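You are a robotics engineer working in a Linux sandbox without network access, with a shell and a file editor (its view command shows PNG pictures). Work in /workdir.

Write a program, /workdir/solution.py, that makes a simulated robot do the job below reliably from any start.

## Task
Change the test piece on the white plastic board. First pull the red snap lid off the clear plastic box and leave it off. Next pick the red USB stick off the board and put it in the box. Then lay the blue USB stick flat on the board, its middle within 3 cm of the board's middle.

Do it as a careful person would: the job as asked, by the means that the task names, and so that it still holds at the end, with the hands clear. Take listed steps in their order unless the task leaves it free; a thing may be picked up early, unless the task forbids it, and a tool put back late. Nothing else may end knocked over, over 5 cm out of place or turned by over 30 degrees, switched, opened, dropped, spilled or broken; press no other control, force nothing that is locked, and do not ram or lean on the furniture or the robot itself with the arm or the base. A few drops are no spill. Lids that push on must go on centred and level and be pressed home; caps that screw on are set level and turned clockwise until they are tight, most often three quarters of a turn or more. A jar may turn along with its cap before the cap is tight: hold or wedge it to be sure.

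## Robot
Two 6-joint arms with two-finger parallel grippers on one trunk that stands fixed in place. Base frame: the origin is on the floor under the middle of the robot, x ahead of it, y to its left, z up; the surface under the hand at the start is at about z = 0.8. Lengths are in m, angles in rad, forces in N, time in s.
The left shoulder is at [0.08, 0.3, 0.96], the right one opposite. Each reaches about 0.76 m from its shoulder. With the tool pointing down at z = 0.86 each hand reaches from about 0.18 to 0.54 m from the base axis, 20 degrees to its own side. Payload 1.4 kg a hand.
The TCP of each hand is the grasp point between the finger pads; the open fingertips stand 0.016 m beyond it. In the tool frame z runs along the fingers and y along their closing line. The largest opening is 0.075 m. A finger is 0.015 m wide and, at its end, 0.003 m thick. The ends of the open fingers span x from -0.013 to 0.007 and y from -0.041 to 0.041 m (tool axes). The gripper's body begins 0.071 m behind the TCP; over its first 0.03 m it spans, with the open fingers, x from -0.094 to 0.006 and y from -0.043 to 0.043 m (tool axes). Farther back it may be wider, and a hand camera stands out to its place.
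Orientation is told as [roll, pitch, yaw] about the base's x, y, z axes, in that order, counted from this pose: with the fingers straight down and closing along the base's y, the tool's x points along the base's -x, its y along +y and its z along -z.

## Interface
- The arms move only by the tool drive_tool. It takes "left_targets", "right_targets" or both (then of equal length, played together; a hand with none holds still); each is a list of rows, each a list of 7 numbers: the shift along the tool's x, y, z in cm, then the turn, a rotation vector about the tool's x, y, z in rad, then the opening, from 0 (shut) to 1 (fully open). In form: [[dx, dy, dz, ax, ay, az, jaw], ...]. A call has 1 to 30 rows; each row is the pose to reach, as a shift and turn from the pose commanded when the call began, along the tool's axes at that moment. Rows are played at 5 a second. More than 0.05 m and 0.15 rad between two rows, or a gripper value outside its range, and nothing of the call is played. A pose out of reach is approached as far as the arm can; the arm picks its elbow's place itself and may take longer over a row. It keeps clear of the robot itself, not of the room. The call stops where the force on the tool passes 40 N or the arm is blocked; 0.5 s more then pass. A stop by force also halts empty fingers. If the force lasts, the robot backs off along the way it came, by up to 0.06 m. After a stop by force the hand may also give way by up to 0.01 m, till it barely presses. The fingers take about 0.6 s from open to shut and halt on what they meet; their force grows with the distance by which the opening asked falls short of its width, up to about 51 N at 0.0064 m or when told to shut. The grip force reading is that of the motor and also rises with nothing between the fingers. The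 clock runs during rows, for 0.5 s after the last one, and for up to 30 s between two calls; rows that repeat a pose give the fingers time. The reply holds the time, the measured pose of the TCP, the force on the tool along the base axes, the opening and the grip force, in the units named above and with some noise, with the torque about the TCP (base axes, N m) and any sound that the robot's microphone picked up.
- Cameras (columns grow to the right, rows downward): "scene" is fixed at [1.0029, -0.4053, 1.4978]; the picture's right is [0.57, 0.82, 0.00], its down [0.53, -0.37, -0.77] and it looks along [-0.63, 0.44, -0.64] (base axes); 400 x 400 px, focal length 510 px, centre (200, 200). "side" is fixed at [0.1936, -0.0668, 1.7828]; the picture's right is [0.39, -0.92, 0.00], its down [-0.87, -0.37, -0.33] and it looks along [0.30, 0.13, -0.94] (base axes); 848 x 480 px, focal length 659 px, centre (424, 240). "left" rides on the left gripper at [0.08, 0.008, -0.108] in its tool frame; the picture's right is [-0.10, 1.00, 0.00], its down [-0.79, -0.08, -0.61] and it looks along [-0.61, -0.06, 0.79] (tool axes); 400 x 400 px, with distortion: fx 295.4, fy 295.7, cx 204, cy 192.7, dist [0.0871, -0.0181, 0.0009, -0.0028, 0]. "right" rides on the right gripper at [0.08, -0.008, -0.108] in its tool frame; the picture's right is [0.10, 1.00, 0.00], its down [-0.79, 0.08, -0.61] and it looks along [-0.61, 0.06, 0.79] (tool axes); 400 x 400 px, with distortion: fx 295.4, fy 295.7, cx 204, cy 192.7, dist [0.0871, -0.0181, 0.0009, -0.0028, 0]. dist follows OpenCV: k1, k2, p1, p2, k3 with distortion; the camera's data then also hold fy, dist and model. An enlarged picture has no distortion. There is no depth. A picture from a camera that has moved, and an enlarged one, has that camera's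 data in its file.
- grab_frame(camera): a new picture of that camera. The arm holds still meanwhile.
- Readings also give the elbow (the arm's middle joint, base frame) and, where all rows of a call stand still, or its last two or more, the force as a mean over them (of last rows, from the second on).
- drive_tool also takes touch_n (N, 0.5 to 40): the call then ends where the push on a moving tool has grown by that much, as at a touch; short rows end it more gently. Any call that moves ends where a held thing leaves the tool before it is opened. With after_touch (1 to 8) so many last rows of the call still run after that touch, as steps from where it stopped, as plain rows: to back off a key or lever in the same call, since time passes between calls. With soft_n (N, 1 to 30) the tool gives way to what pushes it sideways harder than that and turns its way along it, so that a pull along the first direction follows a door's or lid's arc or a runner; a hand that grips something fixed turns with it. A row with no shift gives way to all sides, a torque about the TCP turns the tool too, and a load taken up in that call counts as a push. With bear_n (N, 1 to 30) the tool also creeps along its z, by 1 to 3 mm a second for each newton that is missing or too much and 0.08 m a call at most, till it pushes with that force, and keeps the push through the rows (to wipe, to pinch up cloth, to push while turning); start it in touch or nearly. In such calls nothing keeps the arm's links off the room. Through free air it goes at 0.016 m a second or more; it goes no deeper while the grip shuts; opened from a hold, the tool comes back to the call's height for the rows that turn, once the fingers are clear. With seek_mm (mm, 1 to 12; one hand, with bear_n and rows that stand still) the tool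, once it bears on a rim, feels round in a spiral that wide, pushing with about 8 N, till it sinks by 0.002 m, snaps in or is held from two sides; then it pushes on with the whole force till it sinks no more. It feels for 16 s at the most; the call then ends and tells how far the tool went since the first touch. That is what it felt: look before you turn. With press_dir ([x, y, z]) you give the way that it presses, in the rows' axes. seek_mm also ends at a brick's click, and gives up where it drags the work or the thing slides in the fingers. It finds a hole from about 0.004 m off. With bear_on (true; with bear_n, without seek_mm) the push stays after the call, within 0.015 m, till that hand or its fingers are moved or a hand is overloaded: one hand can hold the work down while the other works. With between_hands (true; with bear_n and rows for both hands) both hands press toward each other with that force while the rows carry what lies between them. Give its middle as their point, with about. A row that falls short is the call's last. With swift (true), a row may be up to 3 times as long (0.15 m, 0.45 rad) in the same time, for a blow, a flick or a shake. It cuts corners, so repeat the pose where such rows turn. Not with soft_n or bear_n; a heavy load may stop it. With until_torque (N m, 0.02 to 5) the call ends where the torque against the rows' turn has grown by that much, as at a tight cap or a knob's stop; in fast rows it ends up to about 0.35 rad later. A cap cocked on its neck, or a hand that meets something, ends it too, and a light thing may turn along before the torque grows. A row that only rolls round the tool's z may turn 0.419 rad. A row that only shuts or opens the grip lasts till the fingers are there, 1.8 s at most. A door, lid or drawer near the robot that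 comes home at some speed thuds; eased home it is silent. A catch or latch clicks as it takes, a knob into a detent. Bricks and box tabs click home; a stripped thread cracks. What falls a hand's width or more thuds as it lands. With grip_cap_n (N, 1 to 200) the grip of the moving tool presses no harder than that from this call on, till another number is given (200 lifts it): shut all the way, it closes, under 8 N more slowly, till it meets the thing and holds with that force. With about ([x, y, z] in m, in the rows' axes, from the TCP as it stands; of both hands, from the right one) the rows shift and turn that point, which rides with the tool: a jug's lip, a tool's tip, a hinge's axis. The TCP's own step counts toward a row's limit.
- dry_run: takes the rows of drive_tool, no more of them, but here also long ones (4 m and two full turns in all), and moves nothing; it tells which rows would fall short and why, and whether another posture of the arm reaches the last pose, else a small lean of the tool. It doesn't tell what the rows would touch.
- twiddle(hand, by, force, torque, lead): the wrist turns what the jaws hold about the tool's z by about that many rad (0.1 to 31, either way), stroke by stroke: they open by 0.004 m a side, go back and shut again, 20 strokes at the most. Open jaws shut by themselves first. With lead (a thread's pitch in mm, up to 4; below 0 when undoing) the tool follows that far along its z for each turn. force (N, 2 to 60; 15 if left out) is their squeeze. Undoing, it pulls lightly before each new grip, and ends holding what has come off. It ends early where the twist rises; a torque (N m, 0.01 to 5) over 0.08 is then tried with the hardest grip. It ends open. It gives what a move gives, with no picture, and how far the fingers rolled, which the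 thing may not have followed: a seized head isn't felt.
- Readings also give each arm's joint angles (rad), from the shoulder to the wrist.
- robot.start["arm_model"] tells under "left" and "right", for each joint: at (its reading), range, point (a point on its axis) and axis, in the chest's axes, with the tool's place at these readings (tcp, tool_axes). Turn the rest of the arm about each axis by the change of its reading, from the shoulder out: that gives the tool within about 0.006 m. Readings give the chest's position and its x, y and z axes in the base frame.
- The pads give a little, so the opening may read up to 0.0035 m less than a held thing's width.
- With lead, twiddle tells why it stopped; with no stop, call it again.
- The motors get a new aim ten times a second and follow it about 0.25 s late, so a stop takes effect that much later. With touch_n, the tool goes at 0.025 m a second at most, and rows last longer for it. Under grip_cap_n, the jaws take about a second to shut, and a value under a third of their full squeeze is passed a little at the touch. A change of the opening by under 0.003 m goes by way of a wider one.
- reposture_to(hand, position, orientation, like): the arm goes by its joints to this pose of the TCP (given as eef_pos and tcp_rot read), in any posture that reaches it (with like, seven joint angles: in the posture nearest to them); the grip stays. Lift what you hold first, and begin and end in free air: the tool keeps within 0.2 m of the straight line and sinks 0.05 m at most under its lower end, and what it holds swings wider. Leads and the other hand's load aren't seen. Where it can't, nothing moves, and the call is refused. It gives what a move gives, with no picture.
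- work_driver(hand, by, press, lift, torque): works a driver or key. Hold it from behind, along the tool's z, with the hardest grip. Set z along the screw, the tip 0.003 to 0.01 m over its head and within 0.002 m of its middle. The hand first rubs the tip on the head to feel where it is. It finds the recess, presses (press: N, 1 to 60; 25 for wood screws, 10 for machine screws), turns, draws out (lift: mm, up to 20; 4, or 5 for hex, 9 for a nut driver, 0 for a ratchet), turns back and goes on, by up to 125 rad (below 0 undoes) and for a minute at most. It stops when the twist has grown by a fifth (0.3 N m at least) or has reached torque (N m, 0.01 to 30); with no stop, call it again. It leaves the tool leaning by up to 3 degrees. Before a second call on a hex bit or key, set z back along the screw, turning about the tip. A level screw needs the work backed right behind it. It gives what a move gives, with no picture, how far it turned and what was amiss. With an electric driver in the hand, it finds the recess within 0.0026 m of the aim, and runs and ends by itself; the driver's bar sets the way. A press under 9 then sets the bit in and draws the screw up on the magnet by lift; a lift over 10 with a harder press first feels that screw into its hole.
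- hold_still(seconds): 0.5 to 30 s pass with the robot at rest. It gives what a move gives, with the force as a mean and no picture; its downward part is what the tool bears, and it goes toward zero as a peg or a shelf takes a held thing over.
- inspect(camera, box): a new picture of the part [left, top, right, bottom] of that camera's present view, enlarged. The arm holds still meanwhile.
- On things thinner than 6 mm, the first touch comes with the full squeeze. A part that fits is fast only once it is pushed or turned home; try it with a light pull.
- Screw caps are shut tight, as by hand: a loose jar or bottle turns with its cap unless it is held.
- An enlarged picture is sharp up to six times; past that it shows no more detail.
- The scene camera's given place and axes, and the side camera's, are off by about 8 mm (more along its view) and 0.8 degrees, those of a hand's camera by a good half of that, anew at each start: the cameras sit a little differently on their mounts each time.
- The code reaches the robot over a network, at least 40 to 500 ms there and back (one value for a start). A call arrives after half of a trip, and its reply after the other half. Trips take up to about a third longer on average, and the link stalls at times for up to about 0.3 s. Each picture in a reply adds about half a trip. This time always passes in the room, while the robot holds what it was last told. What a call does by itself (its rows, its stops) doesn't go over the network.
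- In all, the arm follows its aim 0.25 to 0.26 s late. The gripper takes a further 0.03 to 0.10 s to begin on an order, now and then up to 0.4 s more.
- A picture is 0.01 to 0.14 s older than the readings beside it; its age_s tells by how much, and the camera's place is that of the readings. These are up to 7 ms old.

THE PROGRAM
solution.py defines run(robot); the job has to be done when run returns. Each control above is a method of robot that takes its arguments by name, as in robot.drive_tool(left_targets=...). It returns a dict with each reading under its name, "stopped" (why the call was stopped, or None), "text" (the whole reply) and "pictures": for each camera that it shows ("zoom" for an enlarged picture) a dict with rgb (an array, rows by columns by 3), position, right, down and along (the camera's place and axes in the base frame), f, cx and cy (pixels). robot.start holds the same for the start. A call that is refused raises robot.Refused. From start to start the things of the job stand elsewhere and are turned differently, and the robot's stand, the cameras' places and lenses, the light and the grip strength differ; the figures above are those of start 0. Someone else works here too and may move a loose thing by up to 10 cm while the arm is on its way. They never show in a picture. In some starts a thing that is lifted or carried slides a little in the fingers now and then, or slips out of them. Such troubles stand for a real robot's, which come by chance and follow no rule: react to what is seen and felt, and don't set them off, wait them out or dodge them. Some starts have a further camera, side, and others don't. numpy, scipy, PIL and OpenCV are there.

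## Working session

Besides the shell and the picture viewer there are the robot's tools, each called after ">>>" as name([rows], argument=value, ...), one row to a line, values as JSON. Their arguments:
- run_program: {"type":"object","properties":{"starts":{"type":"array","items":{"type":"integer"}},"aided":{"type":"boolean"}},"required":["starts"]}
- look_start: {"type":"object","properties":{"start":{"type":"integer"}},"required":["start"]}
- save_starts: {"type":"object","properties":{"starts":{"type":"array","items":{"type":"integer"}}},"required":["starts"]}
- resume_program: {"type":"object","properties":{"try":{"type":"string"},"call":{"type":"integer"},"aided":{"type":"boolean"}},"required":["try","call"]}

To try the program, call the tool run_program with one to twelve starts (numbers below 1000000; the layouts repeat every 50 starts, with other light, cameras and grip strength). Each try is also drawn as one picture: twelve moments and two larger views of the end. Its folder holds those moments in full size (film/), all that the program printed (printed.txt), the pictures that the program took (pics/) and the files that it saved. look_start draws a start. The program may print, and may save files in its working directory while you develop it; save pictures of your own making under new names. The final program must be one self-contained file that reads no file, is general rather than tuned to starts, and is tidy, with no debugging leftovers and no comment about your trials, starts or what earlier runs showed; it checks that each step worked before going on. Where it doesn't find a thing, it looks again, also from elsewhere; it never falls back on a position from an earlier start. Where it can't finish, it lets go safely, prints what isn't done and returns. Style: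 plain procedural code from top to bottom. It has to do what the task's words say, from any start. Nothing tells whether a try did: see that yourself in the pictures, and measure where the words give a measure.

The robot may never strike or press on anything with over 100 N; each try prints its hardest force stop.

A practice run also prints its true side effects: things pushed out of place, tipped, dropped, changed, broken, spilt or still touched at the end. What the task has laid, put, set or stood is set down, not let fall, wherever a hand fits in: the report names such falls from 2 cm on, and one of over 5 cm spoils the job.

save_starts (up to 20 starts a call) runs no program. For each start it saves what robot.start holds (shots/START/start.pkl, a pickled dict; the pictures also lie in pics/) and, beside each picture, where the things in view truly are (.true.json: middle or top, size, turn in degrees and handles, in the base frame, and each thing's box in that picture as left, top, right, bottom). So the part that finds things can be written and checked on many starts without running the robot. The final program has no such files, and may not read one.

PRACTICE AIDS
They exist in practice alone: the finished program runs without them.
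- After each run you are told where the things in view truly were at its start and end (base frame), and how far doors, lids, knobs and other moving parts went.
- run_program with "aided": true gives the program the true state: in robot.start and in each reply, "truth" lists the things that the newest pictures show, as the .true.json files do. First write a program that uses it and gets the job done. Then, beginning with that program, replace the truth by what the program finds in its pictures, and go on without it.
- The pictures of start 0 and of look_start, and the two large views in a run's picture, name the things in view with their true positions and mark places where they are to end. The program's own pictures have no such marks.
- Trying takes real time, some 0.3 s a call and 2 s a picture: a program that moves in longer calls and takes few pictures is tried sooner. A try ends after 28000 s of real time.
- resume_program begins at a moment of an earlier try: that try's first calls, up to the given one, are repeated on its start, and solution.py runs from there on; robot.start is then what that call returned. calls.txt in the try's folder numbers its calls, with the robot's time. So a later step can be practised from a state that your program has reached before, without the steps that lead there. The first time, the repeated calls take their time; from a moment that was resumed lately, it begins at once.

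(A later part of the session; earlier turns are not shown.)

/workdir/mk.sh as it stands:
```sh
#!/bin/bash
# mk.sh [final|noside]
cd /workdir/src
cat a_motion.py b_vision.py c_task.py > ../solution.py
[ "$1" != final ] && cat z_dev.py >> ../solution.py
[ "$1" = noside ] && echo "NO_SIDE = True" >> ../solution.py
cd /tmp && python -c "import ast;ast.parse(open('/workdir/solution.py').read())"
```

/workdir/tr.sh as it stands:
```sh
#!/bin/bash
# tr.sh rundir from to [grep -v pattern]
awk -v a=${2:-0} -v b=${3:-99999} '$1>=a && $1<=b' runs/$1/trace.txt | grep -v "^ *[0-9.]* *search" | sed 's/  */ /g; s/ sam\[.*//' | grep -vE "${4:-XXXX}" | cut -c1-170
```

>>> run_program(starts=[138,139,140,141,142,143,144,145,146,147,148,149], aided=true)

```text
start 138: the program ran to its end; ended at 423 s after 285 calls; force stops 0; side effects: none; picture: runs/027_start138/film.png
truly, at the start (base frame, m): sample box middle [0.545, -0.17, 0.83], turned -90.0 degrees; usb stick middle [0.339, 0.202, 0.817], turned 147.0 degrees; usb stick middle [0.283, -0.087, 0.804], turned -90.0 degrees; white plastic board middle [0.414, 0.189, 0.806], turned 147.0 degrees; camera target plate middle [0.377, 0.379, 0.813], turned 146.0 degrees; lid middle [0.545, -0.17, 0.859], turned -90.0 degrees; dowel pin middle [0.714, -0.211, 0.829], turned -90.0 degrees; dowel pin middle [0.714, -0.159, 0.829], turned -90.0 degrees; usb stick middle [0.735, -0.35, 0.804], turned -94.0 degrees; red test lead middle [0.745, 0.244, 0.803]; pin stand middle [0.74, -0.185, 0.809], turned -90.0 degrees; dowel pin middle [0.766, -0.211, 0.829], turned -90.0 degrees; usb stick middle [0.74, -0.455, 0.804], turned -87.0 degrees; dowel pin middle [0.766, -0.159, 0.829], turned -90.0 degrees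; usb stick middle [0.79, -0.355, 0.804], turned -85.0 degrees; usb stick middle [0.795, -0.45, 0.804], turned -96.0 degrees
truly, at the end (base frame, m): sample box middle [0.522, -0.174, 0.83], turned -92.0 degrees; usb stick middle [0.52, -0.164, 0.808], turned -92.0 degrees; usb stick middle [0.412, 0.19, 0.817], turned -92.0 degrees; white plastic board middle [0.414, 0.189, 0.806], turned 147.0 degrees; camera target plate middle [0.377, 0.379, 0.813], turned 146.0 degrees; lid middle [0.368, -0.224, 0.813], turned -110.0 degrees
76.6 ['open_box', 'pull_lid'] None heard: pop
Done.
time 422.3 calls 285 pics 43 {'left': array([-11.,   4.,  -3.]), 'right': array([  7.,   3., -10.])}

start 139: the program ran to its end; ended at 411 s after 278 calls; force stops 0; side effects: none; picture: runs/027_start139/film.png
truly, at the start (base frame, m): sample box middle [0.55, -0.092, 0.83], turned -90.0 degrees; usb stick middle [0.516, 0.204, 0.817], turned -86.0 degrees; usb stick middle [0.465, -0.116, 0.804], turned -90.0 degrees; white plastic board middle [0.481, 0.272, 0.806], turned -86.0 degrees; camera target plate middle [0.354, 0.127, 0.813], turned -87.0 degrees; lid middle [0.55, -0.092, 0.859], turned -90.0 degrees; usb stick middle [0.74, -0.272, 0.804], turned -94.0 degrees; usb stick middle [0.745, -0.377, 0.804], turned -87.0 degrees; dowel pin middle [0.764, -0.161, 0.829], turned -90.0 degrees; red test lead middle [0.795, 0.294, 0.803]; usb stick middle [0.795, -0.277, 0.804], turned -85.0 degrees; dowel pin middle [0.764, -0.109, 0.829], turned -90.0 degrees; usb stick middle [0.8, -0.372, 0.804], turned -96.0 degrees; pin stand middle [0.79, -0.135, 0.809], turned -90.0 degrees; dowel pin middle [0.816, -0.161, 0.829], turned -90.0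 degrees
truly, at the end (base frame, m): sample box middle [0.554, -0.098, 0.83], turned -89.0 degrees; usb stick middle [0.559, -0.121, 0.808], turned 90.0 degrees; usb stick middle [0.477, 0.268, 0.817], turned 92.0 degrees; white plastic board middle [0.481, 0.272, 0.806], turned -86.0 degrees; lid middle [0.449, -0.354, 0.813], turned -107.0 degrees
72.0 ['open_box', 'pull_lid'] None heard: pop
Done.
time 410.6 calls 278 pics 41 {'left': array([-6., -2.,  6.]), 'right': array([ 1., -0.,  1.])}

start 140: the program ran to its end; ended at 501 s after 299 calls; force stops 0; side effects: none; picture: runs/027_start140/film.png
truly, at the start (base frame, m): sample box middle [0.45, -0.184, 0.83], turned -90.0 degrees; usb stick middle [0.307, 0.157, 0.817], turned 166.0 degrees; usb stick middle [0.336, -0.103, 0.804], turned -90.0 degrees; white plastic board middle [0.382, 0.17, 0.806], turned 166.0 degrees; lid middle [0.45, -0.184, 0.859], turned -90.0 degrees; camera target plate middle [0.282, 0.336, 0.813], turned 166.0 degrees; usb stick middle [0.64, -0.364, 0.804], turned -94.0 degrees; dowel pin middle [0.664, -0.261, 0.829], turned -90.0 degrees; dowel pin middle [0.664, -0.209, 0.829], turned -90.0 degrees; pin stand middle [0.69, -0.235, 0.809], turned -90.0 degrees; usb stick middle [0.645, -0.469, 0.804], turned -87.0 degrees; usb stick middle [0.695, -0.369, 0.804], turned -85.0 degrees; dowel pin middle [0.716, -0.261, 0.829], turned -90.0 degrees; red test lead middle [0.695, 0.194, 0.803]; dowel pin middle [0.716, -0.209, 0.829], turned -90.0 degrees; usb stick middle [0.7, -0.464, 0.804], turned -96.0 degrees
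truly, at the end (base frame, m): sample box middle [0.45, -0.185, 0.83], turned -92.0 degrees; usb stick middle [0.447, -0.176, 0.808], turned -91.0 degrees; usb stick middle [0.385, 0.168, 0.817], turned 179.0 degrees; white plastic board middle [0.382, 0.17, 0.806], turned 166.0 degrees; lid middle [0.406, -0.454, 0.813], turned -112.0 degrees; camera target plate middle [0.283, 0.336, 0.813], turned 165.0 degrees; usb stick middle [0.645, -0.469, 0.804], turned -87.0 degrees
76.7 ['open_box', 'pull_lid'] None heard: pop
Done.
time 499.8 calls 299 pics 51 {'left': array([-3., -1., -0.]), 'right': array([-1.,  3.,  2.])}

start 141: the program ran to its end; ended at 394 s after 253 calls; force stops 0; side effects: none; picture: runs/027_start141/film.png
truly, at the start (base frame, m): sample box middle [0.5, -0.224, 0.83], turned -90.0 degrees; usb stick middle [0.473, 0.024, 0.817], turned -103.0 degrees; usb stick middle [0.313, -0.17, 0.804], turned -90.0 degrees; white plastic board middle [0.459, 0.099, 0.806], turned -103.0 degrees; lid middle [0.5, -0.224, 0.859], turned -90.0 degrees; camera target plate middle [0.294, -0.002, 0.813], turned -104.0 degrees; usb stick middle [0.69, -0.404, 0.804], turned -94.0 degrees; dowel pin middle [0.714, -0.211, 0.829], turned -90.0 degrees; dowel pin middle [0.714, -0.159, 0.829], turned -90.0 degrees; red test lead middle [0.745, 0.244, 0.803]; pin stand middle [0.74, -0.185, 0.809], turned -90.0 degrees; usb stick middle [0.695, -0.509, 0.804], turned -87.0 degrees; usb stick middle [0.745, -0.409, 0.804], turned -85.0 degrees; dowel pin middle [0.766, -0.211, 0.829], turned -90.0 degrees; dowel pin middle [0.766, -0.159, 0.829], turned -90.0 degrees; usb stick middle [0.75, -0.504, 0.804], turned -96.0 degrees
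truly, at the end (base frame, m): sample box middle [0.495, -0.232, 0.83], turned -93.0 degrees; usb stick middle [0.493, -0.225, 0.808], turned -93.0 degrees; usb stick middle [0.456, 0.101, 0.817], turned -92.0 degrees; white plastic board middle [0.459, 0.099, 0.806], turned -103.0 degrees; lid middle [0.41, -0.493, 0.813], turned -109.0 degrees
truly, parts that move: bench scale tare button slides from 0 (shut) to 2 (open) mm: -0 at the start, -0 to -0 on the way, -0 at the end
72.5 ['open_box', 'pull_lid'] None heard: pop
Done.
time 393.2 calls 253 pics 42 {'left': array([-1.,  2.,  2.]), 'right': array([ 6.,  4., -3.])}

start 142: the program ran to its end; ended at 397 s after 232 calls; force stops 0; side effects: none; picture: runs/027_start142/film.png
truly, at the start (base frame, m): sample box middle [0.542, -0.17, 0.83], turned -90.0 degrees; usb stick middle [0.519, 0.035, 0.817], turned -90.0 degrees; usb stick middle [0.338, -0.234, 0.804], turned -90.0 degrees; white plastic board middle [0.489, 0.105, 0.806], turned -90.0 degrees; lid middle [0.542, -0.17, 0.859], turned -90.0 degrees; camera target plate middle [0.352, -0.031, 0.813], turned -91.0 degrees; dowel pin middle [0.714, -0.211, 0.829], turned -90.0 degrees; usb stick middle [0.732, -0.35, 0.804], turned -94.0 degrees; dowel pin middle [0.714, -0.159, 0.829], turned -90.0 degrees; red test lead middle [0.745, 0.244, 0.803]; pin stand middle [0.74, -0.185, 0.809], turned -90.0 degrees; usb stick middle [0.737, -0.455, 0.804], turned -87.0 degrees; dowel pin middle [0.766, -0.211, 0.829], turned -90.0 degrees; dowel pin middle [0.766, -0.159, 0.829], turned -90.0 degrees; usb stick middle [0.787, -0.355, 0.804], turned -85.0 degrees; crimp pin middle [0.754, 0.044, 0.803], turned -59.0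 degrees
truly, at the end (base frame, m): sample box middle [0.529, -0.175, 0.83], turned -91.0 degrees; usb stick middle [0.529, -0.169, 0.808], turned -88.0 degrees; usb stick middle [0.484, 0.1, 0.817], turned 90.0 degrees; white plastic board middle [0.489, 0.105, 0.806], turned -90.0 degrees; lid middle [0.407, -0.429, 0.813], turned -110.0 degrees
70.6 ['open_box', 'pull_lid'] None heard: pop
Done.
time 396.0 calls 232 pics 41 {'left': array([-2., -1.,  3.]), 'right': array([-9.,  4.,  8.])}

start 143: the program ran to its end; ended at 363 s after 259 calls; force stops 0; side effects: none; picture: runs/027_start143/film.png
truly, at the start (base frame, m): sample box middle [0.543, -0.12, 0.83], turned -90.0 degrees; usb stick middle [0.335, 0.144, 0.817], turned -166.0 degrees; usb stick middle [0.313, -0.156, 0.804], turned -90.0 degrees; white plastic board middle [0.396, 0.19, 0.806], turned -166.0 degrees; camera target plate middle [0.232, 0.292, 0.813], turned -167.0 degrees; lid middle [0.543, -0.12, 0.859], turned -90.0 degrees; dowel pin middle [0.714, -0.161, 0.829], turned -90.0 degrees; red test lead middle [0.745, 0.294, 0.803]; dowel pin middle [0.714, -0.109, 0.829], turned -90.0 degrees; pin stand middle [0.74, -0.135, 0.809], turned -90.0 degrees; crimp pin middle [0.754, 0.094, 0.803], turned -59.0 degrees; dowel pin middle [0.766, -0.109, 0.829], turned -90.0 degrees
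truly, at the end (base frame, m): sample box middle [0.517, -0.124, 0.83], turned -91.0 degrees; usb stick middle [0.515, -0.115, 0.808], turned -93.0 degrees; usb stick middle [0.395, 0.189, 0.817], turned -92.0 degrees; white plastic board middle [0.396, 0.19, 0.806], turned -166.0 degrees; lid middle [0.396, -0.361, 0.813], turned -104.0 degrees; camera target plate middle [0.232, 0.292, 0.813], turned -167.0 degrees
69.6 ['open_box', 'pull_lid'] None heard: pop
Done.
time 362.8 calls 259 pics 43 {'left': array([-4.,  0.,  3.]), 'right': array([-2.,  1., -3.])}

start 144: the program ran to its end; ended at 451 s after 247 calls; force stops 0; side effects: none; picture: runs/027_start144/film.png
truly, at the start (base frame, m): sample box middle [0.434, -0.12, 0.83], turned -90.0 degrees; usb stick middle [0.481, 0.215, 0.817], turned -65.0 degrees; usb stick middle [0.319, -0.185, 0.804], turned -90.0 degrees; white plastic board middle [0.424, 0.265, 0.806], turned -65.0 degrees; lid middle [0.434, -0.12, 0.859], turned -90.0 degrees; camera target plate middle [0.357, 0.083, 0.813], turned -66.0 degrees; usb stick middle [0.624, -0.3, 0.804], turned -94.0 degrees; usb stick middle [0.629, -0.405, 0.804], turned -87.0 degrees; usb stick middle [0.679, -0.305, 0.804], turned -85.0 degrees; usb stick middle [0.684, -0.4, 0.804], turned -96.0 degrees; usb stick middle [0.734, -0.3, 0.804], turned -102.0 degrees; dowel pin middle [0.714, -0.161, 0.829], turned -90.0 degrees; red test lead middle [0.745, 0.294, 0.803]; dowel pin middle [0.714, -0.109, 0.829], turned -90.0 degrees; pin stand middle [0.74, -0.135, 0.809], turned -90.0 degrees; dowel pin middle [0.766, -0.161, 0.829], turned -90.0 degrees
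truly, at the end (base frame, m): sample box middle [0.438, -0.116, 0.83], turned -91.0 degrees; usb stick middle [0.437, -0.095, 0.808], turned -78.0 degrees; usb stick middle [0.419, 0.266, 0.817], turned 91.0 degrees; white plastic board middle [0.425, 0.265, 0.806], turned -65.0 degrees; lid middle [0.406, -0.392, 0.813], turned -109.0 degrees; usb stick middle [0.629, -0.405, 0.804], turned -87.0 degrees
82.7 ['open_box', 'pull_lid'] None heard: pop
Done.
time 449.2 calls 247 pics 43 {'left': array([-2., -7., -1.]), 'right': array([-5.,  5., -2.])}

start 145: the program ran to its end; ended at 431 s after 240 calls; force stops 0; side effects: none; picture: runs/027_start145/film.png
truly, at the start (base frame, m): sample box middle [0.498, -0.22, 0.83], turned -90.0 degrees; usb stick middle [0.454, 0.076, 0.817], turned -154.0 degrees; usb stick middle [0.347, -0.278, 0.804], turned -90.0 degrees; white plastic board middle [0.504, 0.134, 0.806], turned -154.0 degrees; lid middle [0.498, -0.22, 0.859], turned -90.0 degrees; camera target plate middle [0.321, 0.198, 0.813], turned -155.0 degrees; usb stick middle [0.688, -0.4, 0.804], turned -94.0 degrees; usb stick middle [0.693, -0.505, 0.804], turned -87.0 degrees; usb stick middle [0.743, -0.405, 0.804], turned -85.0 degrees; dowel pin middle [0.764, -0.261, 0.829], turned -90.0 degrees; dowel pin middle [0.764, -0.209, 0.829], turned -90.0 degrees; pin stand middle [0.79, -0.235, 0.809], turned -90.0 degrees; usb stick middle [0.748, -0.5, 0.804], turned -96.0 degrees; red test lead middle [0.795, 0.194, 0.803]; usb stick middle [0.798, -0.4, 0.804], turned -102.0 degrees; dowel pin middle [0.816, -0.261, 0.829], turned -90.0 degrees
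truly, at the end (base frame, m): sample box middle [0.492, -0.225, 0.83], turned -92.0 degrees; usb stick middle [0.488, -0.217, 0.808], turned -92.0 degrees; usb stick middle [0.495, 0.125, 0.817], turned 89.0 degrees; white plastic board middle [0.504, 0.134, 0.806], turned -154.0 degrees; lid middle [0.539, -0.463, 0.813], turned -107.0 degrees; camera target plate middle [0.322, 0.198, 0.813], turned -155.0 degrees
88.0 ['open_box', 'pull_lid'] None heard: pop
Done.
time 429.1 calls 240 pics 39 {'left': array([-6., -1., -3.]), 'right': array([-7.,  3., 10.])}

start 146: the program ran to its end; ended at 441 s after 270 calls; force stops 0; side effects: none; picture: runs/027_start146/film.png
truly, at the start (base frame, m): sample box middle [0.55, -0.161, 0.83], turned -90.0 degrees; usb stick middle [0.43, 0.201, 0.817], turned 146.0 degrees; usb stick middle [0.467, -0.139, 0.804], turned -90.0 degrees; white plastic board middle [0.505, 0.186, 0.806], turned 146.0 degrees; camera target plate middle [0.471, 0.376, 0.813], turned 145.0 degrees; lid middle [0.55, -0.161, 0.859], turned -90.0 degrees; usb stick middle [0.74, -0.341, 0.804], turned -94.0 degrees; dowel pin middle [0.764, -0.261, 0.829], turned -90.0 degrees; dowel pin middle [0.764, -0.209, 0.829], turned -90.0 degrees; usb stick middle [0.745, -0.446, 0.804], turned -87.0 degrees; pin stand middle [0.79, -0.235, 0.809], turned -90.0 degrees; usb stick middle [0.795, -0.346, 0.804], turned -85.0 degrees; red test lead middle [0.795, 0.194, 0.803]; dowel pin middle [0.816, -0.261, 0.829], turned -90.0 degrees; dowel pin middle [0.816, -0.209, 0.829], turned -90.0 degrees; usb stick middle [0.8, -0.441, 0.804], turned -96.0 degrees
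truly, at the end (base frame, m): sample box middle [0.557, -0.165, 0.83], turned -91.0 degrees; usb stick middle [0.556, -0.156, 0.808], turned -91.0 degrees; usb stick middle [0.5, 0.185, 0.817], turned 88.0 degrees; white plastic board middle [0.505, 0.186, 0.806], turned 146.0 degrees; lid middle [0.426, -0.43, 0.813], turned -111.0 degrees; camera target plate middle [0.471, 0.376, 0.813], turned 145.0 degrees
75.9 ['open_box', 'pull_lid'] None heard: pop
Done.
time 440.2 calls 270 pics 44 {'left': array([-3., -2.,  2.]), 'right': array([-3.,  1.,  7.])}

start 147: the program ran to its end; ended at 278 s after 194 calls; force stops 0; side effects: none; picture: runs/027_start147/film.png
truly, at the start (base frame, m): sample box middle [0.557, -0.22, 0.83], turned -90.0 degrees; usb stick middle [0.376, 0.171, 0.817], turned 109.0 degrees; usb stick middle [0.372, -0.184, 0.804], turned -90.0 degrees; white plastic board middle [0.427, 0.115, 0.806], turned 109.0 degrees; camera target plate middle [0.513, 0.288, 0.813], turned 108.0 degrees; lid middle [0.557, -0.22, 0.859], turned -90.0 degrees; dowel pin middle [0.714, -0.261, 0.829], turned -90.0 degrees; dowel pin middle [0.714, -0.209, 0.829], turned -90.0 degrees; pin stand middle [0.74, -0.235, 0.809], turned -90.0 degrees; red test lead middle [0.745, 0.194, 0.803]; usb stick middle [0.747, -0.4, 0.804], turned -94.0 degrees; dowel pin middle [0.766, -0.261, 0.829], turned -90.0 degrees; dowel pin middle [0.766, -0.209, 0.829], turned -90.0 degrees; usb stick middle [0.752, -0.505, 0.804], turned -87.0 degrees; usb stick middle [0.802, -0.405, 0.804], turned -85.0 degrees
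truly, at the end (base frame, m): sample box middle [0.542, -0.227, 0.83], turned -90.0 degrees; usb stick middle [0.539, -0.233, 0.808], turned 91.0 degrees; usb stick middle [0.435, 0.116, 0.817], turned -118.0 degrees; white plastic board middle [0.427, 0.115, 0.806], turned 109.0 degrees; lid middle [0.412, -0.479, 0.813], turned -106.0 degrees; camera target plate middle [0.513, 0.288, 0.813], turned 108.0 degrees
68.7 ['open_box', 'pull_lid'] None heard: pop
Done.
time 277.9 calls 194 pics 35 {'left': array([-5.,  3.,  2.]), 'right': array([-5.,  3.,  6.])}

start 148: the program ran to its end; ended at 481 s after 310 calls; force stops 0; side effects: none; picture: runs/027_start148/film.png
truly, at the start (base frame, m): sample box middle [0.5, -0.12, 0.83], turned -90.0 degrees; usb stick middle [0.461, 0.124, 0.817], turned -99.0 degrees; usb stick middle [0.342, -0.116, 0.804], turned -90.0 degrees; white plastic board middle [0.443, 0.198, 0.806], turned -99.0 degrees; lid middle [0.5, -0.12, 0.859], turned -90.0 degrees; camera target plate middle [0.285, 0.086, 0.813], turned -100.0 degrees; dowel pin middle [0.664, -0.161, 0.829], turned -90.0 degrees; red test lead middle [0.695, 0.294, 0.803]; dowel pin middle [0.664, -0.109, 0.829], turned -90.0 degrees; pin stand middle [0.69, -0.135, 0.809], turned -90.0 degrees; dowel pin middle [0.716, -0.161, 0.829], turned -90.0 degrees; crimp pin middle [0.704, 0.094, 0.803], turned -59.0 degrees; dowel pin middle [0.716, -0.109, 0.829], turned -90.0 degrees; crimp pin middle [0.765, 0.496, 0.803], turned 68.0 degrees
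truly, at the end (base frame, m): sample box middle [0.501, -0.124, 0.83], turned -83.0 degrees; usb stick middle [0.494, -0.101, 0.808], turned -56.0 degrees; usb stick middle [0.443, 0.199, 0.817], turned 93.0 degrees; white plastic board middle [0.443, 0.198, 0.806], turned -99.0 degrees; lid middle [0.353, -0.324, 0.813], turned -106.0 degrees
truly, parts that move: bench scale tare button slides from 0 (shut) to 2 (open) mm: -0 at the start, -0 to -0 on the way, -0 at the end
68.0 ['open_box', 'pull_lid'] None heard: pop
Done.
time 481.0 calls 310 pics 54 {'left': array([1., 3., 0.]), 'right': array([-5.,  0.,  6.])}

start 149: the program ran to its end; ended at 438 s after 234 calls; force stops 0; side effects: none; picture: runs/027_start149/film.png
truly, at the start (base frame, m): sample box middle [0.485, -0.22, 0.83], turned -90.0 degrees; usb stick middle [0.417, 0.142, 0.817], turned 143.0 degrees; usb stick middle [0.316, -0.222, 0.804], turned -90.0 degrees; white plastic board middle [0.491, 0.124, 0.806], turned 143.0 degrees; camera target plate middle [0.466, 0.316, 0.813], turned 142.0 degrees; lid middle [0.485, -0.22, 0.859], turned -90.0 degrees; usb stick middle [0.675, -0.4, 0.804], turned -94.0 degrees; usb stick middle [0.73, -0.405, 0.804], turned -85.0 degrees; usb stick middle [0.68, -0.505, 0.804], turned -87.0 degrees; dowel pin middle [0.764, -0.261, 0.829], turned -90.0 degrees; dowel pin middle [0.764, -0.209, 0.829], turned -90.0 degrees; usb stick middle [0.735, -0.5, 0.804], turned -96.0 degrees; pin stand middle [0.79, -0.235, 0.809], turned -90.0 degrees; usb stick middle [0.785, -0.4, 0.804], turned -102.0 degrees; red test lead middle [0.795, 0.194, 0.803]; dowel pin middle [0.816, -0.261, 0.829], turned -90.0 degrees
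truly, at the end (base frame, m): sample box middle [0.484, -0.226, 0.83], turned -91.0 degrees; usb stick middle [0.483, -0.218, 0.808], turned -90.0 degrees; usb stick middle [0.48, 0.131, 0.817], turned -87.0 degrees; white plastic board middle [0.491, 0.124, 0.806], turned 143.0 degrees; lid middle [0.428, -0.49, 0.813], turned -109.0 degrees; camera target plate middle [0.466, 0.316, 0.813], turned 142.0 degrees
91.6 ['open_box', 'pull_lid'] None heard: pop
Done.
time 436.4 calls 234 pics 40 {'left': array([ 2., -1., -2.]), 'right': array([-5., -0., -1.])}
```

```bash
cd /workdir && for d in runs/026* runs/027*; do echo "$(basename $d) lift=$(grep -c '>lift_closed' $d/trace.txt) gripU=$(grep -c '>grip_underside' $d/trace.txt) und=$(grep -c ' underside ' $d/trace.txt) picks=$(grep -c '>pick' $d/trace.txt) nopick=$(grep -c ' pick = None' $d/trace.txt) relay=$(grep -c 'relay_spot' $d/trace.txt) carry=$(grep '>carry' $d/trace.txt | awk '{printf substr($3,1,1)}') lowers=$(grep ' lower ' $d/trace.txt | awk '{printf "%d ", $NF*1000}')"; done; ./tr.sh 027_start148 200 500 "find_|sticks pic|pic [0-9]" | head -70
```

```text
026_start126 lift=1 gripU=1 und=8 picks=3 nopick=0 relay=1 carry=rrb lowers=2 -6 4 3 3 4 8 2 12 
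026_start127 lift=1 gripU=1 und=9 picks=4 nopick=0 relay=2 carry=rrbb lowers=0 -12 -4 0 8 2 7 3 -1 0 4 
026_start128 lift=1 gripU=1 und=9 picks=3 nopick=0 relay=0 carry=rbb lowers=1 -10 0 -1 15 1 -2 0 -1 
026_start129 lift=1 gripU=1 und=8 picks=3 nopick=0 relay=1 carry=rrb lowers=1 -13 -5 1 3 2 1 1 0 
026_start130 lift=1 gripU=1 und=9 picks=3 nopick=0 relay=0 carry=rbb lowers=-1 -12 -4 0 0 2 -2 1 1 
026_start131 lift=1 gripU=1 und=7 picks=3 nopick=0 relay=1 carry=rrb lowers=-1 -9 2 0 -1 1 2 -1 3 
026_start132 lift=1 gripU=1 und=5 picks=3 nopick=0 relay=0 carry=rbb lowers=0 -8 2 1 11 3 1 1 0 
026_start133 lift=1 gripU=1 und=8 picks=4 nopick=0 relay=1 carry=rrbb lowers=-1 -8 3 3 0 1 7 1 13 4 -1 
026_start134 lift=1 gripU=1 und=8 picks=4 nopick=0 relay=1 carry=rrbb lowers=0 -9 3 0 2 1 1 5 0 3 0 
026_start135 lift=1 gripU=1 und=6 picks=4 nopick=0 relay=1 carry=rrbb lowers=-3 -6 5 2 4 3 8 4 0 1 -1 
026_start136 lift=1 gripU=1 und=9 picks=3 nopick=0 relay=1 carry=rrb lowers=3 -10 -3 1 1 4 5 3 6 
026_start137 lift=1 gripU=1 und=9 picks=3 nopick=0 relay=1 carry=rrb lowers=0 -8 -2 -1 0 1 -1 1 9 
027_start138 lift=1 gripU=1 und=6 picks=4 nopick=0 relay=1 carry=rrbb lowers=0 -9 -3 0 7 3 3 2 1 1 1 
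027_start139 lift=1 gripU=1 und=5 picks=4 nopick=0 relay=2 carry=rrbb lowers=-2 -11 -1 1 5 2 1 0 2 2 5 
027_start140 lift=1 gripU=1 und=8 picks=5 nopick=0 relay=1 carry=rrrbb lowers=1 -12 -3 1 -3 2 1 3 -1 1 1 
027_start141 lift=1 gripU=1 und=8 picks=3 nopick=0 relay=0 carry=rbb lowers=2 -12 -5 4 4 1 0 1 1 
027_start142 lift=1 gripU=1 und=7 picks=3 nopick=0 relay=0 carry=rbb lowers=2 -8 3 1 8 1 9 0 3 
027_start143 lift=1 gripU=1 und=8 picks=3 nopick=0 relay=0 carry=rbb lowers=-2 -10 -4 2 6 1 1 2 -2 
027_start144 lift=1 gripU=1 und=8 picks=3 nopick=0 relay=0 carry=rbb lowers=2 -10 0 0 6 1 2 2 0 
027_start145 lift=1 gripU=1 und=8 picks=3 nopick=0 relay=1 carry=rbb lowers=-1 -12 -7 1 2 2 -3 4 1 
027_start146 lift=1 gripU=1 und=8 picks=4 nopick=0 relay=2 carry=rrbb lowers=-1 -8 1 0 3 2 8 1 3 1 -2 
027_start147 lift=1 gripU=1 und=9 picks=2 nopick=0 relay=0 carry=rb lowers=1 -8 4 7 16 2 5 
027_start148 lift=1 gripU=1 und=8 picks=5 nopick=0 relay=0 carry=rrbbb lowers=0 -9 0 19 7 7 2 0 1 -1 0 0 
027_start149 lift=1 gripU=1 und=9 picks=3 nopick=0 relay=1 carry=rrb lowers=0 -11 -2 2 2 1 0 2 3 
 203.9 >carry red <0.556 0.097 0.813 h-9 t0> [..] [pic pic]
 203.9 >pick left red <0.556 0.097 0.813 h-9 t0>
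 209.5 gap left 0.0401 call 143 <0.275 0.551 0.990 h-8 t6> ['pick', 'set_jaw']
 209.5 >approach left <0.556 0.097 0.813 h-9 t0> [0.070 0.025]
 223.8 approach = [<0.557 0.082 0.813 h-10 t1> <0.557 0.082 0.830 h-83 t33>]
 228.0 lower left <0.557 0.082 0.830 h-83 t33> 0.008 0.030 = 0.007
 229.4 gap left 0.0182 call 156 <0.559 0.082 0.837 h-84 t34> ['pick', 'set_jaw']
 232.4 pick = <0.557 0.082 0.813 h-10 t1>
 232.4 >put_in_box left
 232.4 >approach left <0.512 -0.105 0.800 h-1 t0> [0.075] 0.045
 244.8 approach = [<0.504 -0.132 0.805 h-2 t2> <0.506 -0.112 0.825 h-72 t33>]
 244.8 >set_down left <0.506 -0.112 0.825 h-72 t33> 0.029
 253.4 lower left <0.506 -0.112 0.825 h-72 t33> 0.008 0.030 = 0.007
 255.7 gap left 0.0317 call 176 <0.505 -0.112 0.830 h-73 t33> ['set_down', 'set_jaw']
 257.1 gap left 0.0287 call 177 <0.505 -0.112 0.847 h-73 t33> ['move', 'follow']
 261.1 set_down = True
 261.1 put_in_box = True
 261.1 carry = True
 269.3 put_red_in_box = True
 269.3 >lay_blue_on_board
 269.3 >carry blue <0.342 -0.114 0.800 h0 t0> [..] [pic pic]
 269.3 >pick left blue <0.342 -0.114 0.800 h0 t0>
 278.5 gap left 0.0397 call 186 <0.269 0.550 0.991 h3 t5> ['pick', 'set_jaw']
 278.5 >approach left <0.342 -0.114 0.800 h0 t0> [0.070 0.025]
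 296.1 approach = [<0.345 -0.131 0.804 h-3 t1> <0.345 -0.131 0.821 h-93 t21>]
 302.5 lower left <0.345 -0.131 0.821 h-93 t21> 0.008 0.030 = 0.002
 303.9 gap left 0.0182 call 206 <0.349 -0.133 0.822 h-89 t22> ['pick', 'set_jaw']
 307.5 pick = <0.345 -0.131 0.804 h-3 t1>
 307.5 >lay left <0.445 0.207 0.813 h-9 t0>
 311.5 >set_down left <0.445 0.207 0.830 h-90 t22> 0.029
 322.4 lower left <0.445 0.207 0.830 h-90 t22> 0.008 0.030 = 0.000
 323.8 gap left 0.0293 call 221 <0.445 0.206 0.830 h-86 t22> ['set_down', 'set_jaw']
 329.4 set_down = True
 329.4 lay = True
 329.4 carry = True
 333.6 >carry blue <0.444 0.224 0.813 h1 t0> [..] [pic pic]
 333.6 >pick left blue <0.444 0.224 0.813 h1 t0>
 349.7 gap left 0.0403 call 228 <0.272 0.550 0.990 h-10 t6> ['pick', 'set_jaw']
 349.7 >approach left <0.444 0.224 0.813 h1 t0> [0.070 0.025]
 372.3 approach = [<0.436 0.212 0.813 h-1 t2> <0.436 0.212 0.830 h88 t24>]
 379.2 lower left <0.436 0.212 0.830 h88 t24> 0.008 0.030 = 0.001
 380.6 gap left 0.0182 call 248 <0.434 0.212 0.830 h91 t23> ['pick', 'set_jaw']
 384.1 pick = <0.436 0.212 0.813 h-1 t2>
 384.1 >lay left <0.438 0.188 0.813 h0 t0>
 392.4 >set_down left <0.438 0.188 0.830 h-90 t22> 0.029
 404.0 lower left <0.438 0.188 0.830 h-90 t22> 0.008 0.030 = -0.001
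 405.9 gap left 0.0293 call 265 <0.439 0.186 0.831 h-87 t22> ['set_down', 'set_jaw']
 411.4 set_down = True
 411.4 lay = True
 411.4 carry = True
 415.9 >carry blue <0.435 0.201 0.813 h-177 t0> [..] [pic pic]
 415.9 >pick left blue <0.435 0.201 0.813 h-177 t0>
 431.8 gap left 0.0403 call 272 <0.273 0.550 0.992 h-8 t6> ['pick', 'set_jaw']
 431.8 >approach left <0.435 0.201 0.813 h-177 t0> [0.070 0.025]
 448.7 approach = [<0.434 0.186 0.812 h-179 t1> <0.434 0.186 0.829 h-89 t23>]
 454.4 lower left <0.434 0.186 0.829 h-89 t23> 0.008 0.030 = 0.000
 455.8 gap left 0.0182 call 290 <0.439 0.186 0.830 h-84 t23> ['pick', 'set_jaw']
 459.2 pick = <0.434 0.186 0.812 h-179 t1>
 459.2 >lay left <0.447 0.201 0.813 h0 t0>
 460.0 >set_down left <0.447 0.201 0.830 h-90 t22> 0.029
 470.0 lower left <0.447 0.201 0.830 h-90 t22> 0.008 0.030 = 0.000
 471.2 gap left 0.0293 call 304 <0.445 0.201 0.830 h-90 t22> ['set_down', 'set_jaw']
 476.8 set_down = True
 476.8 lay = True
 476.8 carry = True
 481.0 lay_blue_on_board = True
 481.0 >let_go
```

View /workdir/runs/027_start138/film.png

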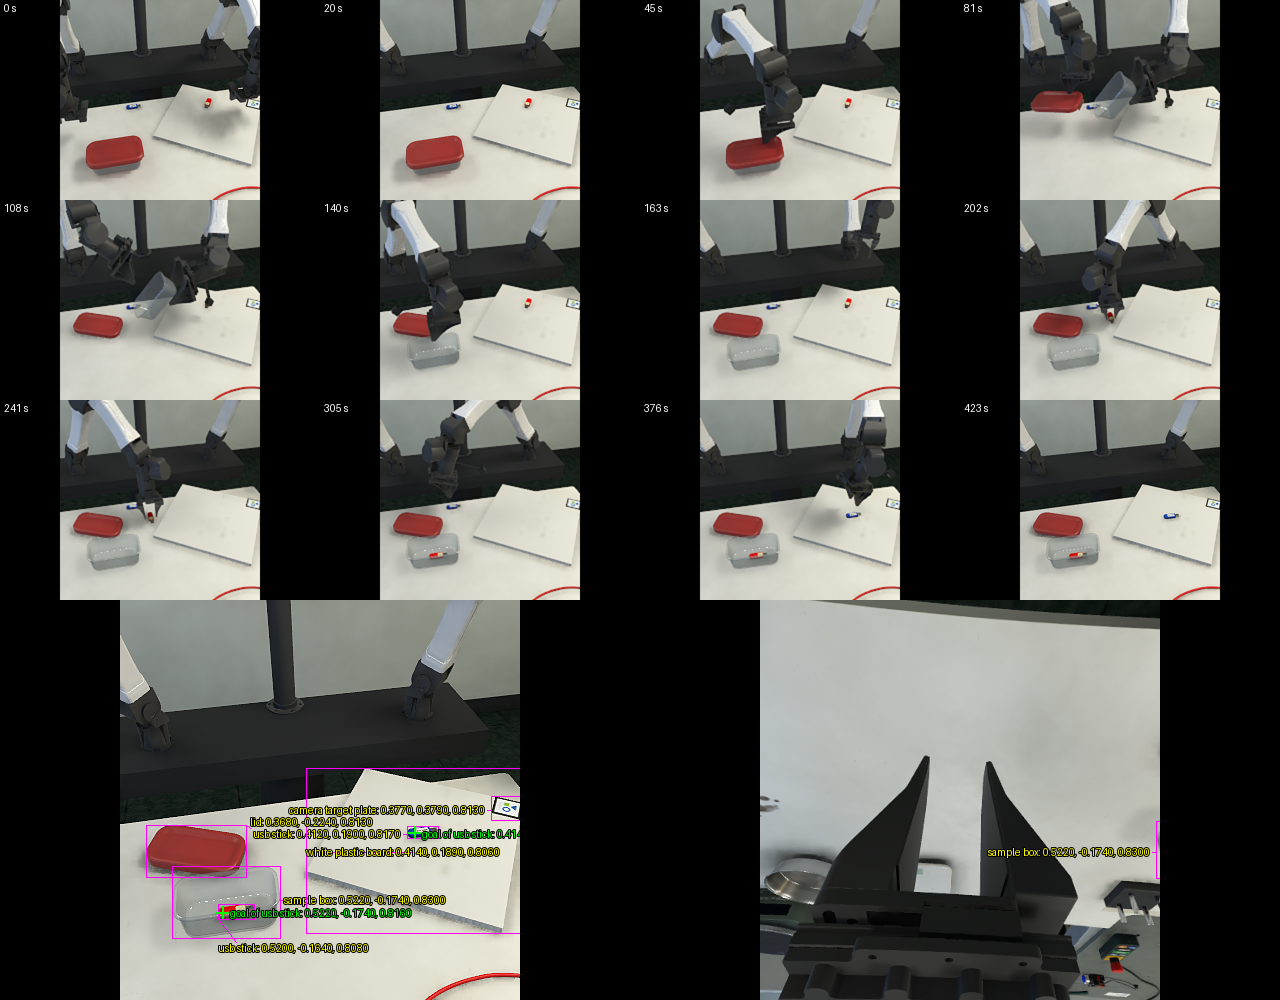

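```bash
cd /workdir && sed 's/  */ /g' runs/027_start148/trace.txt | awk '$1>=140 && $1<=204' | grep -v "search\|find_open" | sed -E 's/ sam\[[^ ]*//; s/ lid\[.*//' | cut -c1-200; echo; sed 's/  */ /g' runs/027_start140/trace.txt | awk '$1>=150 && $1<=330' | grep -E "carry|pick|lower|approach|relay|put_in" | cut -c1-160
```

```text
 145.9 gap right 0.0395 call 105 <0.271 -0.549 0.987 h17 t5> ['pick', 'set_jaw']
 145.9 >approach right <0.463 0.127 0.813 h-9 t0> [0.070 0.025]
 152.2 pic 20 right call 107 <0.446 -0.003 0.961 h78 t34> usb[0.461,0.124,0.817]-99t0 usb[0.342,-0.116,0.804]-90t0
 152.2 sticks pic red = [[0.891 <0.459 0.115 0.811 h-11 t0>]]
 157.1 pic 21 right call 110 <0.458 0.115 0.897 h80 t34> usb[0.461,0.124,0.817]-99t0 usb[0.342,-0.116,0.804]-90t0
 157.1 sticks pic red = [[0.838 <0.458 0.120 0.813 h-11 t0>]]
 160.1 pic 22 right call 112 <0.459 0.120 0.856 h78 t34> usb[0.554,0.096,0.817]-98t0 usb[0.342,-0.116,0.804]-90t0
 160.1 sticks pic red = []
 166.8 pic 23 right call 116 <0.431 -0.004 0.961 h78 t34> usb[0.554,0.096,0.817]-98t0 usb[0.342,-0.116,0.804]-90t0
 166.8 sticks pic red = [[0.870 <0.552 0.081 0.808 h-11 t1>]]
 170.6 pic 24 right call 118 <0.524 -0.067 0.934 h78 t45> usb[0.554,0.096,0.817]-98t0 usb[0.342,-0.116,0.804]-90t0
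 170.6 sticks pic red = [[0.848 <0.553 0.082 0.809 h-11 t0>]]
 176.8 pic 25 right call 122 <0.552 0.082 0.889 h66 t43> usb[0.554,0.096,0.817]-98t0 usb[0.342,-0.116,0.804]-90t0
 176.8 sticks pic red = [[0.761 <0.552 0.094 0.812 h-10 t2>] [0.761 <0.552 0.094 0.812 h-10 t2>]]
 181.2 pic 26 right call 126 <0.551 0.094 0.855 h67 t46> usb[0.554,0.096,0.817]-98t0 usb[0.342,-0.116,0.804]-90t0
 181.2 sticks pic red = [[0.739 <0.556 0.096 0.807 h-13 t2>] [0.739 <0.556 0.096 0.807 h-13 t2>]]
 182.9 approach = [<0.556 0.096 0.807 h-13 t2> <0.556 0.097 0.824 h60 t42>]
 187.8 lower right <0.556 0.097 0.824 h60 t42> 0.008 0.030 = 0.019
 189.2 gap right 0.0 call 134 <0.557 0.097 0.842 h56 t43> ['pick', 'set_jaw']
 190.6 gap right 0.0401 call 135 <0.557 0.097 0.842 h56 t43> ['pick', 'set_jaw']
 193.9 carry = False
 203.9 pic 27 side call 141 usb[0.554,0.096,0.817]-98t0 usb[0.342,-0.116,0.804]-90t0
 203.9 pic 28 scene call 142 usb[0.554,0.096,0.817]-98t0 usb[0.342,-0.116,0.804]-90t0
 203.9 sticks pic red = [[0.935 <0.556 0.097 0.813 h-9 t0>]]
 203.9 sticks pic red = [[0.783 <0.569 0.110 0.813 h-8 t0>] [0.783 <0.569 0.110 0.813 h-8 t0>]]
 203.9 >carry red <0.556 0.097 0.813 h-9 t0> [..] [pic pic]
 203.9 >pick left red <0.556 0.097 0.813 h-9 t0>

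 156.9 >carry red <0.308 0.161 0.813 h-103 t0> [..] [pic pic]
 156.9 >pick left red <0.308 0.161 0.813 h-103 t0>
 162.8 gap left 0.04 call 104 <0.273 0.550 0.988 h-21 t5> ['pick', 'set_jaw']
 162.8 >approach left <0.308 0.161 0.813 h-103 t0> [0.070 0.025]
 182.0 approach = [<0.302 0.161 0.809 h-103 t1> <0.302 0.161 0.826 h-13 t23>]
 189.5 lower left <0.302 0.161 0.826 h-13 t23> 0.008 0.030 = 0.001
 191.0 gap left 0.0184 call 125 <0.303 0.157 0.827 h-19 t23> ['pick', 'set_jaw']
 194.7 pick = <0.302 0.161 0.809 h-103 t1>
 194.7 relay_spot [pic pic] = <0.380 0.060 0.813 h0 t0>
 209.5 lower left <0.380 0.060 0.830 h0 t22> 0.008 0.030 = -0.003
 217.3 carry = False
 222.7 >carry red <0.384 0.064 0.813 h-91 t0> [..] [pic pic]
 222.7 >pick right red <0.384 0.064 0.813 h-91 t0>
 228.1 gap right 0.0396 call 147 <0.272 -0.549 0.990 h12 t5> ['pick', 'set_jaw']
 228.1 >approach right <0.384 0.064 0.813 h-91 t0> [0.070 0.025]
 252.3 carry = False
 260.6 >carry red <0.296 0.088 0.813 h-90 t0> [..] [pic pic]
 260.6 >pick right red <0.296 0.088 0.813 h-90 t0>
 265.0 >approach right <0.296 0.088 0.813 h-90 t0> [0.070 0.025]
 285.4 approach = [<0.293 0.076 0.810 h-90 t0> <0.293 0.076 0.827 h-1 t22>]
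 292.1 lower right <0.293 0.076 0.827 h-1 t22> 0.008 0.030 = 0.002
 293.6 gap right 0.0184 call 185 <0.293 0.070 0.829 h-5 t22> ['pick', 'set_jaw']
 297.3 pick = <0.293 0.076 0.810 h-90 t0>
 297.3 >put_in_box right
 297.3 >approach right <0.458 -0.179 0.800 h-0 t0> [0.075] 0.045
 309.8 approach = [<0.451 -0.180 0.799 h2 t2> <0.451 -0.181 0.819 h102 t23>]
 319.4 lower right <0.451 -0.181 0.819 h102 t23> 0.008 0.030 = 0.001
 327.2 put_in_box = True
 327.2 carry = True
```

```bash
cd /workdir && grep -H "LOST" runs/01[5-9]*/printed.txt runs/020*/printed.txt runs/02[67]*/printed.txt | sed 's/runs.//; s/printed.txt://' | cut -c1-200; grep -H "heard" runs/01[5-9]*/printed.txt runs/020*/printed.txt runs/02[67]*/printed.txt | grep -v "pop$" | sed 's/runs.//; s/printed.txt://' | cut -c1-200; for r in 019_start107 020_start107 020_start105; do echo $r; grep -E "gap|pull_lid|lay_lid" runs/$r/trace.txt | head -22 | sed 's/  */ /g' | cut -c1-130; done 2>/dev/null | head -60
```

```text
019_start104/279.2 LOST left 0.0182 ['rise', 'move', 'follow'] <0.327 -0.187 0.876 h-92 t36>
019_start107/73.6 LOST right 0.0109 ['lay_lid_aside', 'travel', 'follow'] <0.378 -0.388 0.934 h4 t4>
020_start105/96.9 LOST left 0.0714 ['set_down', 'lower', 'follow'] <0.415 -0.006 0.897 h-107 t83>
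020_start122/336.8 LOST left 0.0169 ['lower', 'move', 'follow'] <0.417 0.148 0.852 h-84 t23>
020_start124/79.8 LOST right 0.0111 ['set_down', 'lower', 'follow'] <0.371 -0.357 0.842 h-110 t0>
019_start107
 17.0 gap right 0.04 call 10 <0.272 -0.553 0.990 h0 t5> ['lift_closed_box', 'set_jaw']
 36.3 gap right 0.0109 call 27 <0.452 -0.129 0.881 h-76 t4> ['lift_closed_box', 'set_jaw']
 66.1 gap left 0.0723 call 51 <0.428 0.003 0.909 h-100 t80> ['grip_underside', 'set_jaw']
 66.1 >pull_lid
 67.7 !! 53 ['take_lid_off', 'open_box', 'pull_lid'] None heard: pop
 68.7 pull_lid = True
 68.7 >lay_lid_aside
 73.6 !! 55 ['lay_lid_aside', 'travel', 'follow'] stopped in row 21 (right hand): the held thing left the tool; the commanded pose
 73.6 gap right 0.0 call 55 <0.378 -0.388 0.934 h4 t4> ['travel', 'follow']
 78.0 gap right 0.04 call 58 <0.370 -0.397 0.868 h-20 t0> ['set_down', 'set_jaw']
 82.9 gap right 0.0499 call 61 <0.367 -0.396 0.939 h-79 t1> ['hand_over_box', 'set_jaw']
 92.7 gap right 0.0067 call 66 <0.381 -0.050 0.939 h84 t50> ['hand_over_box', 'set_jaw']
 93.9 gap left 0.0749 call 67 <0.429 0.011 0.898 h-99 t80> ['withdraw_left', 'set_jaw']
 118.0 gap right 0.0298 call 80 <0.458 -0.159 0.863 h-82 t5> ['set_down', 'set_jaw']
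 131.7 gap right 0.0397 call 88 <0.271 -0.552 0.994 h-3 t6> ['pick', 'set_jaw']
020_start107
 19.0 gap right 0.04 call 10 <0.272 -0.553 0.991 h0 t5> ['lift_closed_box', 'set_jaw']
 38.4 gap right 0.0109 call 27 <0.452 -0.128 0.882 h-80 t4> ['lift_closed_box', 'set_jaw']
 68.9 gap left 0.0717 call 51 <0.426 0.011 0.912 h-98 t78> ['grip_underside', 'set_jaw']
 68.9 >pull_lid
 70.5 !! 53 ['take_lid_off', 'open_box', 'pull_lid'] None heard: pop
 71.5 pull_lid = True
 71.5 >lay_lid_aside
 90.5 gap right 0.0397 call 69 <0.347 -0.398 0.832 h131 t2> ['set_down', 'set_jaw']
 97.6 gap right 0.0496 call 73 <0.343 -0.394 0.941 h30 t1> ['hand_over_box', 'set_jaw']
 107.3 gap right 0.0067 call 78 <0.380 -0.046 0.937 h87 t50> ['hand_over_box', 'set_jaw']
 108.5 gap left 0.0749 call 79 <0.428 0.019 0.899 h-98 t78> ['withdraw_left', 'set_jaw']
 132.7 gap right 0.0298 call 92 <0.459 -0.160 0.863 h-97 t5> ['set_down', 'set_jaw']
 148.8 gap left 0.04 call 100 <0.272 0.550 0.988 h-26 t5> ['pick', 'set_jaw']
 183.2 gap left 0.0186 call 123 <0.412 0.211 0.829 h87 t23> ['pick', 'set_jaw']
 203.1 gap left 0.0294 call 138 <0.341 0.019 0.828 h-1 t22> ['set_down', 'set_jaw']
 219.7 gap right 0.0397 call 145 <0.272 -0.550 0.991 h12 t6> ['pick', 'set_jaw']
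 244.6 gap right 0.0182 call 163 <0.339 0.023 0.835 h11 t23> ['pick', 'set_jaw']
 271.1 gap right 0.0294 call 184 <0.507 -0.154 0.825 h58 t26> ['set_down', 'set_jaw']
 295.0 gap left 0.0406 call 193 <0.269 0.549 0.990 h-10 t6> ['pick', 'set_jaw']
 324.4 gap left 0.0182 call 216 <0.352 -0.113 0.816 h-94 t24> ['pick', 'set_jaw']
 342.7 gap left 0.0294 call 230 <0.437 0.127 0.827 h-87 t22> ['set_down', 'set_jaw']
020_start105
 21.4 gap right 0.04 call 11 <0.272 -0.550 0.992 h2 t6> ['lift_closed_box', 'set_jaw']
 46.9 gap right 0.0109 call 31 <0.464 -0.054 0.885 h-25 t7> ['lift_closed_box', 'set_jaw']
 80.2 gap left 0.0714 call 52 <0.417 -0.010 0.900 h-107 t83> ['grip_underside', 'set_jaw']
 80.2 >pull_lid
 82.1 !! 54 ['take_lid_off', 'open_box', 'pull_lid'] None heard: pop
 83.2 pull_lid = True
 83.2 >lay_lid_aside
 96.9 gap left 0.0 call 64 <0.415 -0.006 0.897 h-107 t83> ['lower', 'follow']
 99.4 gap right 0.0398 call 66 <0.348 -0.258 0.845 h70 t0> ['set_down', 'set_jaw']
 106.0 gap right 0.0498 call 70 <0.348 -0.258 0.940 h3 t0> ['hand_over_box', 'set_jaw']
 107.9 gap left 0.075 call 71 <0.415 -0.006 0.897 h-107 t83> ['withdraw_left', 'set_jaw']
 144.1 gap left 0.04 call 80 <0.272 0.550 0.985 h-22 t6> ['pick', 'set_jaw']
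 195.8 gap left 0.0184 call 113 <0.316 0.300 0.828 h7 t23> ['pick', 'set_jaw']
 218.9 gap left 0.0294 call 129 <0.341 -0.002 0.819 h-7 t23> ['set_down', 'set_jaw']
 239.9 gap right 0.0398 call 136 <0.270 -0.549 0.993 h-3 t6> ['pick', 'set_jaw']
 274.1 gap right 0.0184 call 160 <0.335 0.029 0.826 h14 t24> ['pick', 'set_jaw']
 325.5 gap right 0.0291 call 191 <0.341 -0.042 0.825 h-1 t23> ['set_down', 'set_jaw']
 351.7 gap left 0.0403 call 198 <0.268 0.550 0.990 h-11 t5> ['pick', 'set_jaw']
 383.7 gap left 0.0186 call 219 <0.342 -0.062 0.820 h3 t22> ['pick', 'set_jaw']
 419.6 gap left 0.0294 call 241 <0.361 -0.174 0.836 h-35 t22> ['set_down', 'set_jaw']
 469.7 gap right 0.0403 call 257 <0.269 -0.552 0.994 h-14 t5> ['pick', 'set_jaw']
```

```bash
cd /workdir && python - <<'EOF'
import pickle,glob
print([f.split('/')[1] for f in glob.glob('shots/*/start.pkl') if 'side' not in pickle.load(open(f,'rb'))['pictures']])
EOF
./mk.sh noside; tail -1 solution.py
```

```text
[]
NO_SIDE = True
```

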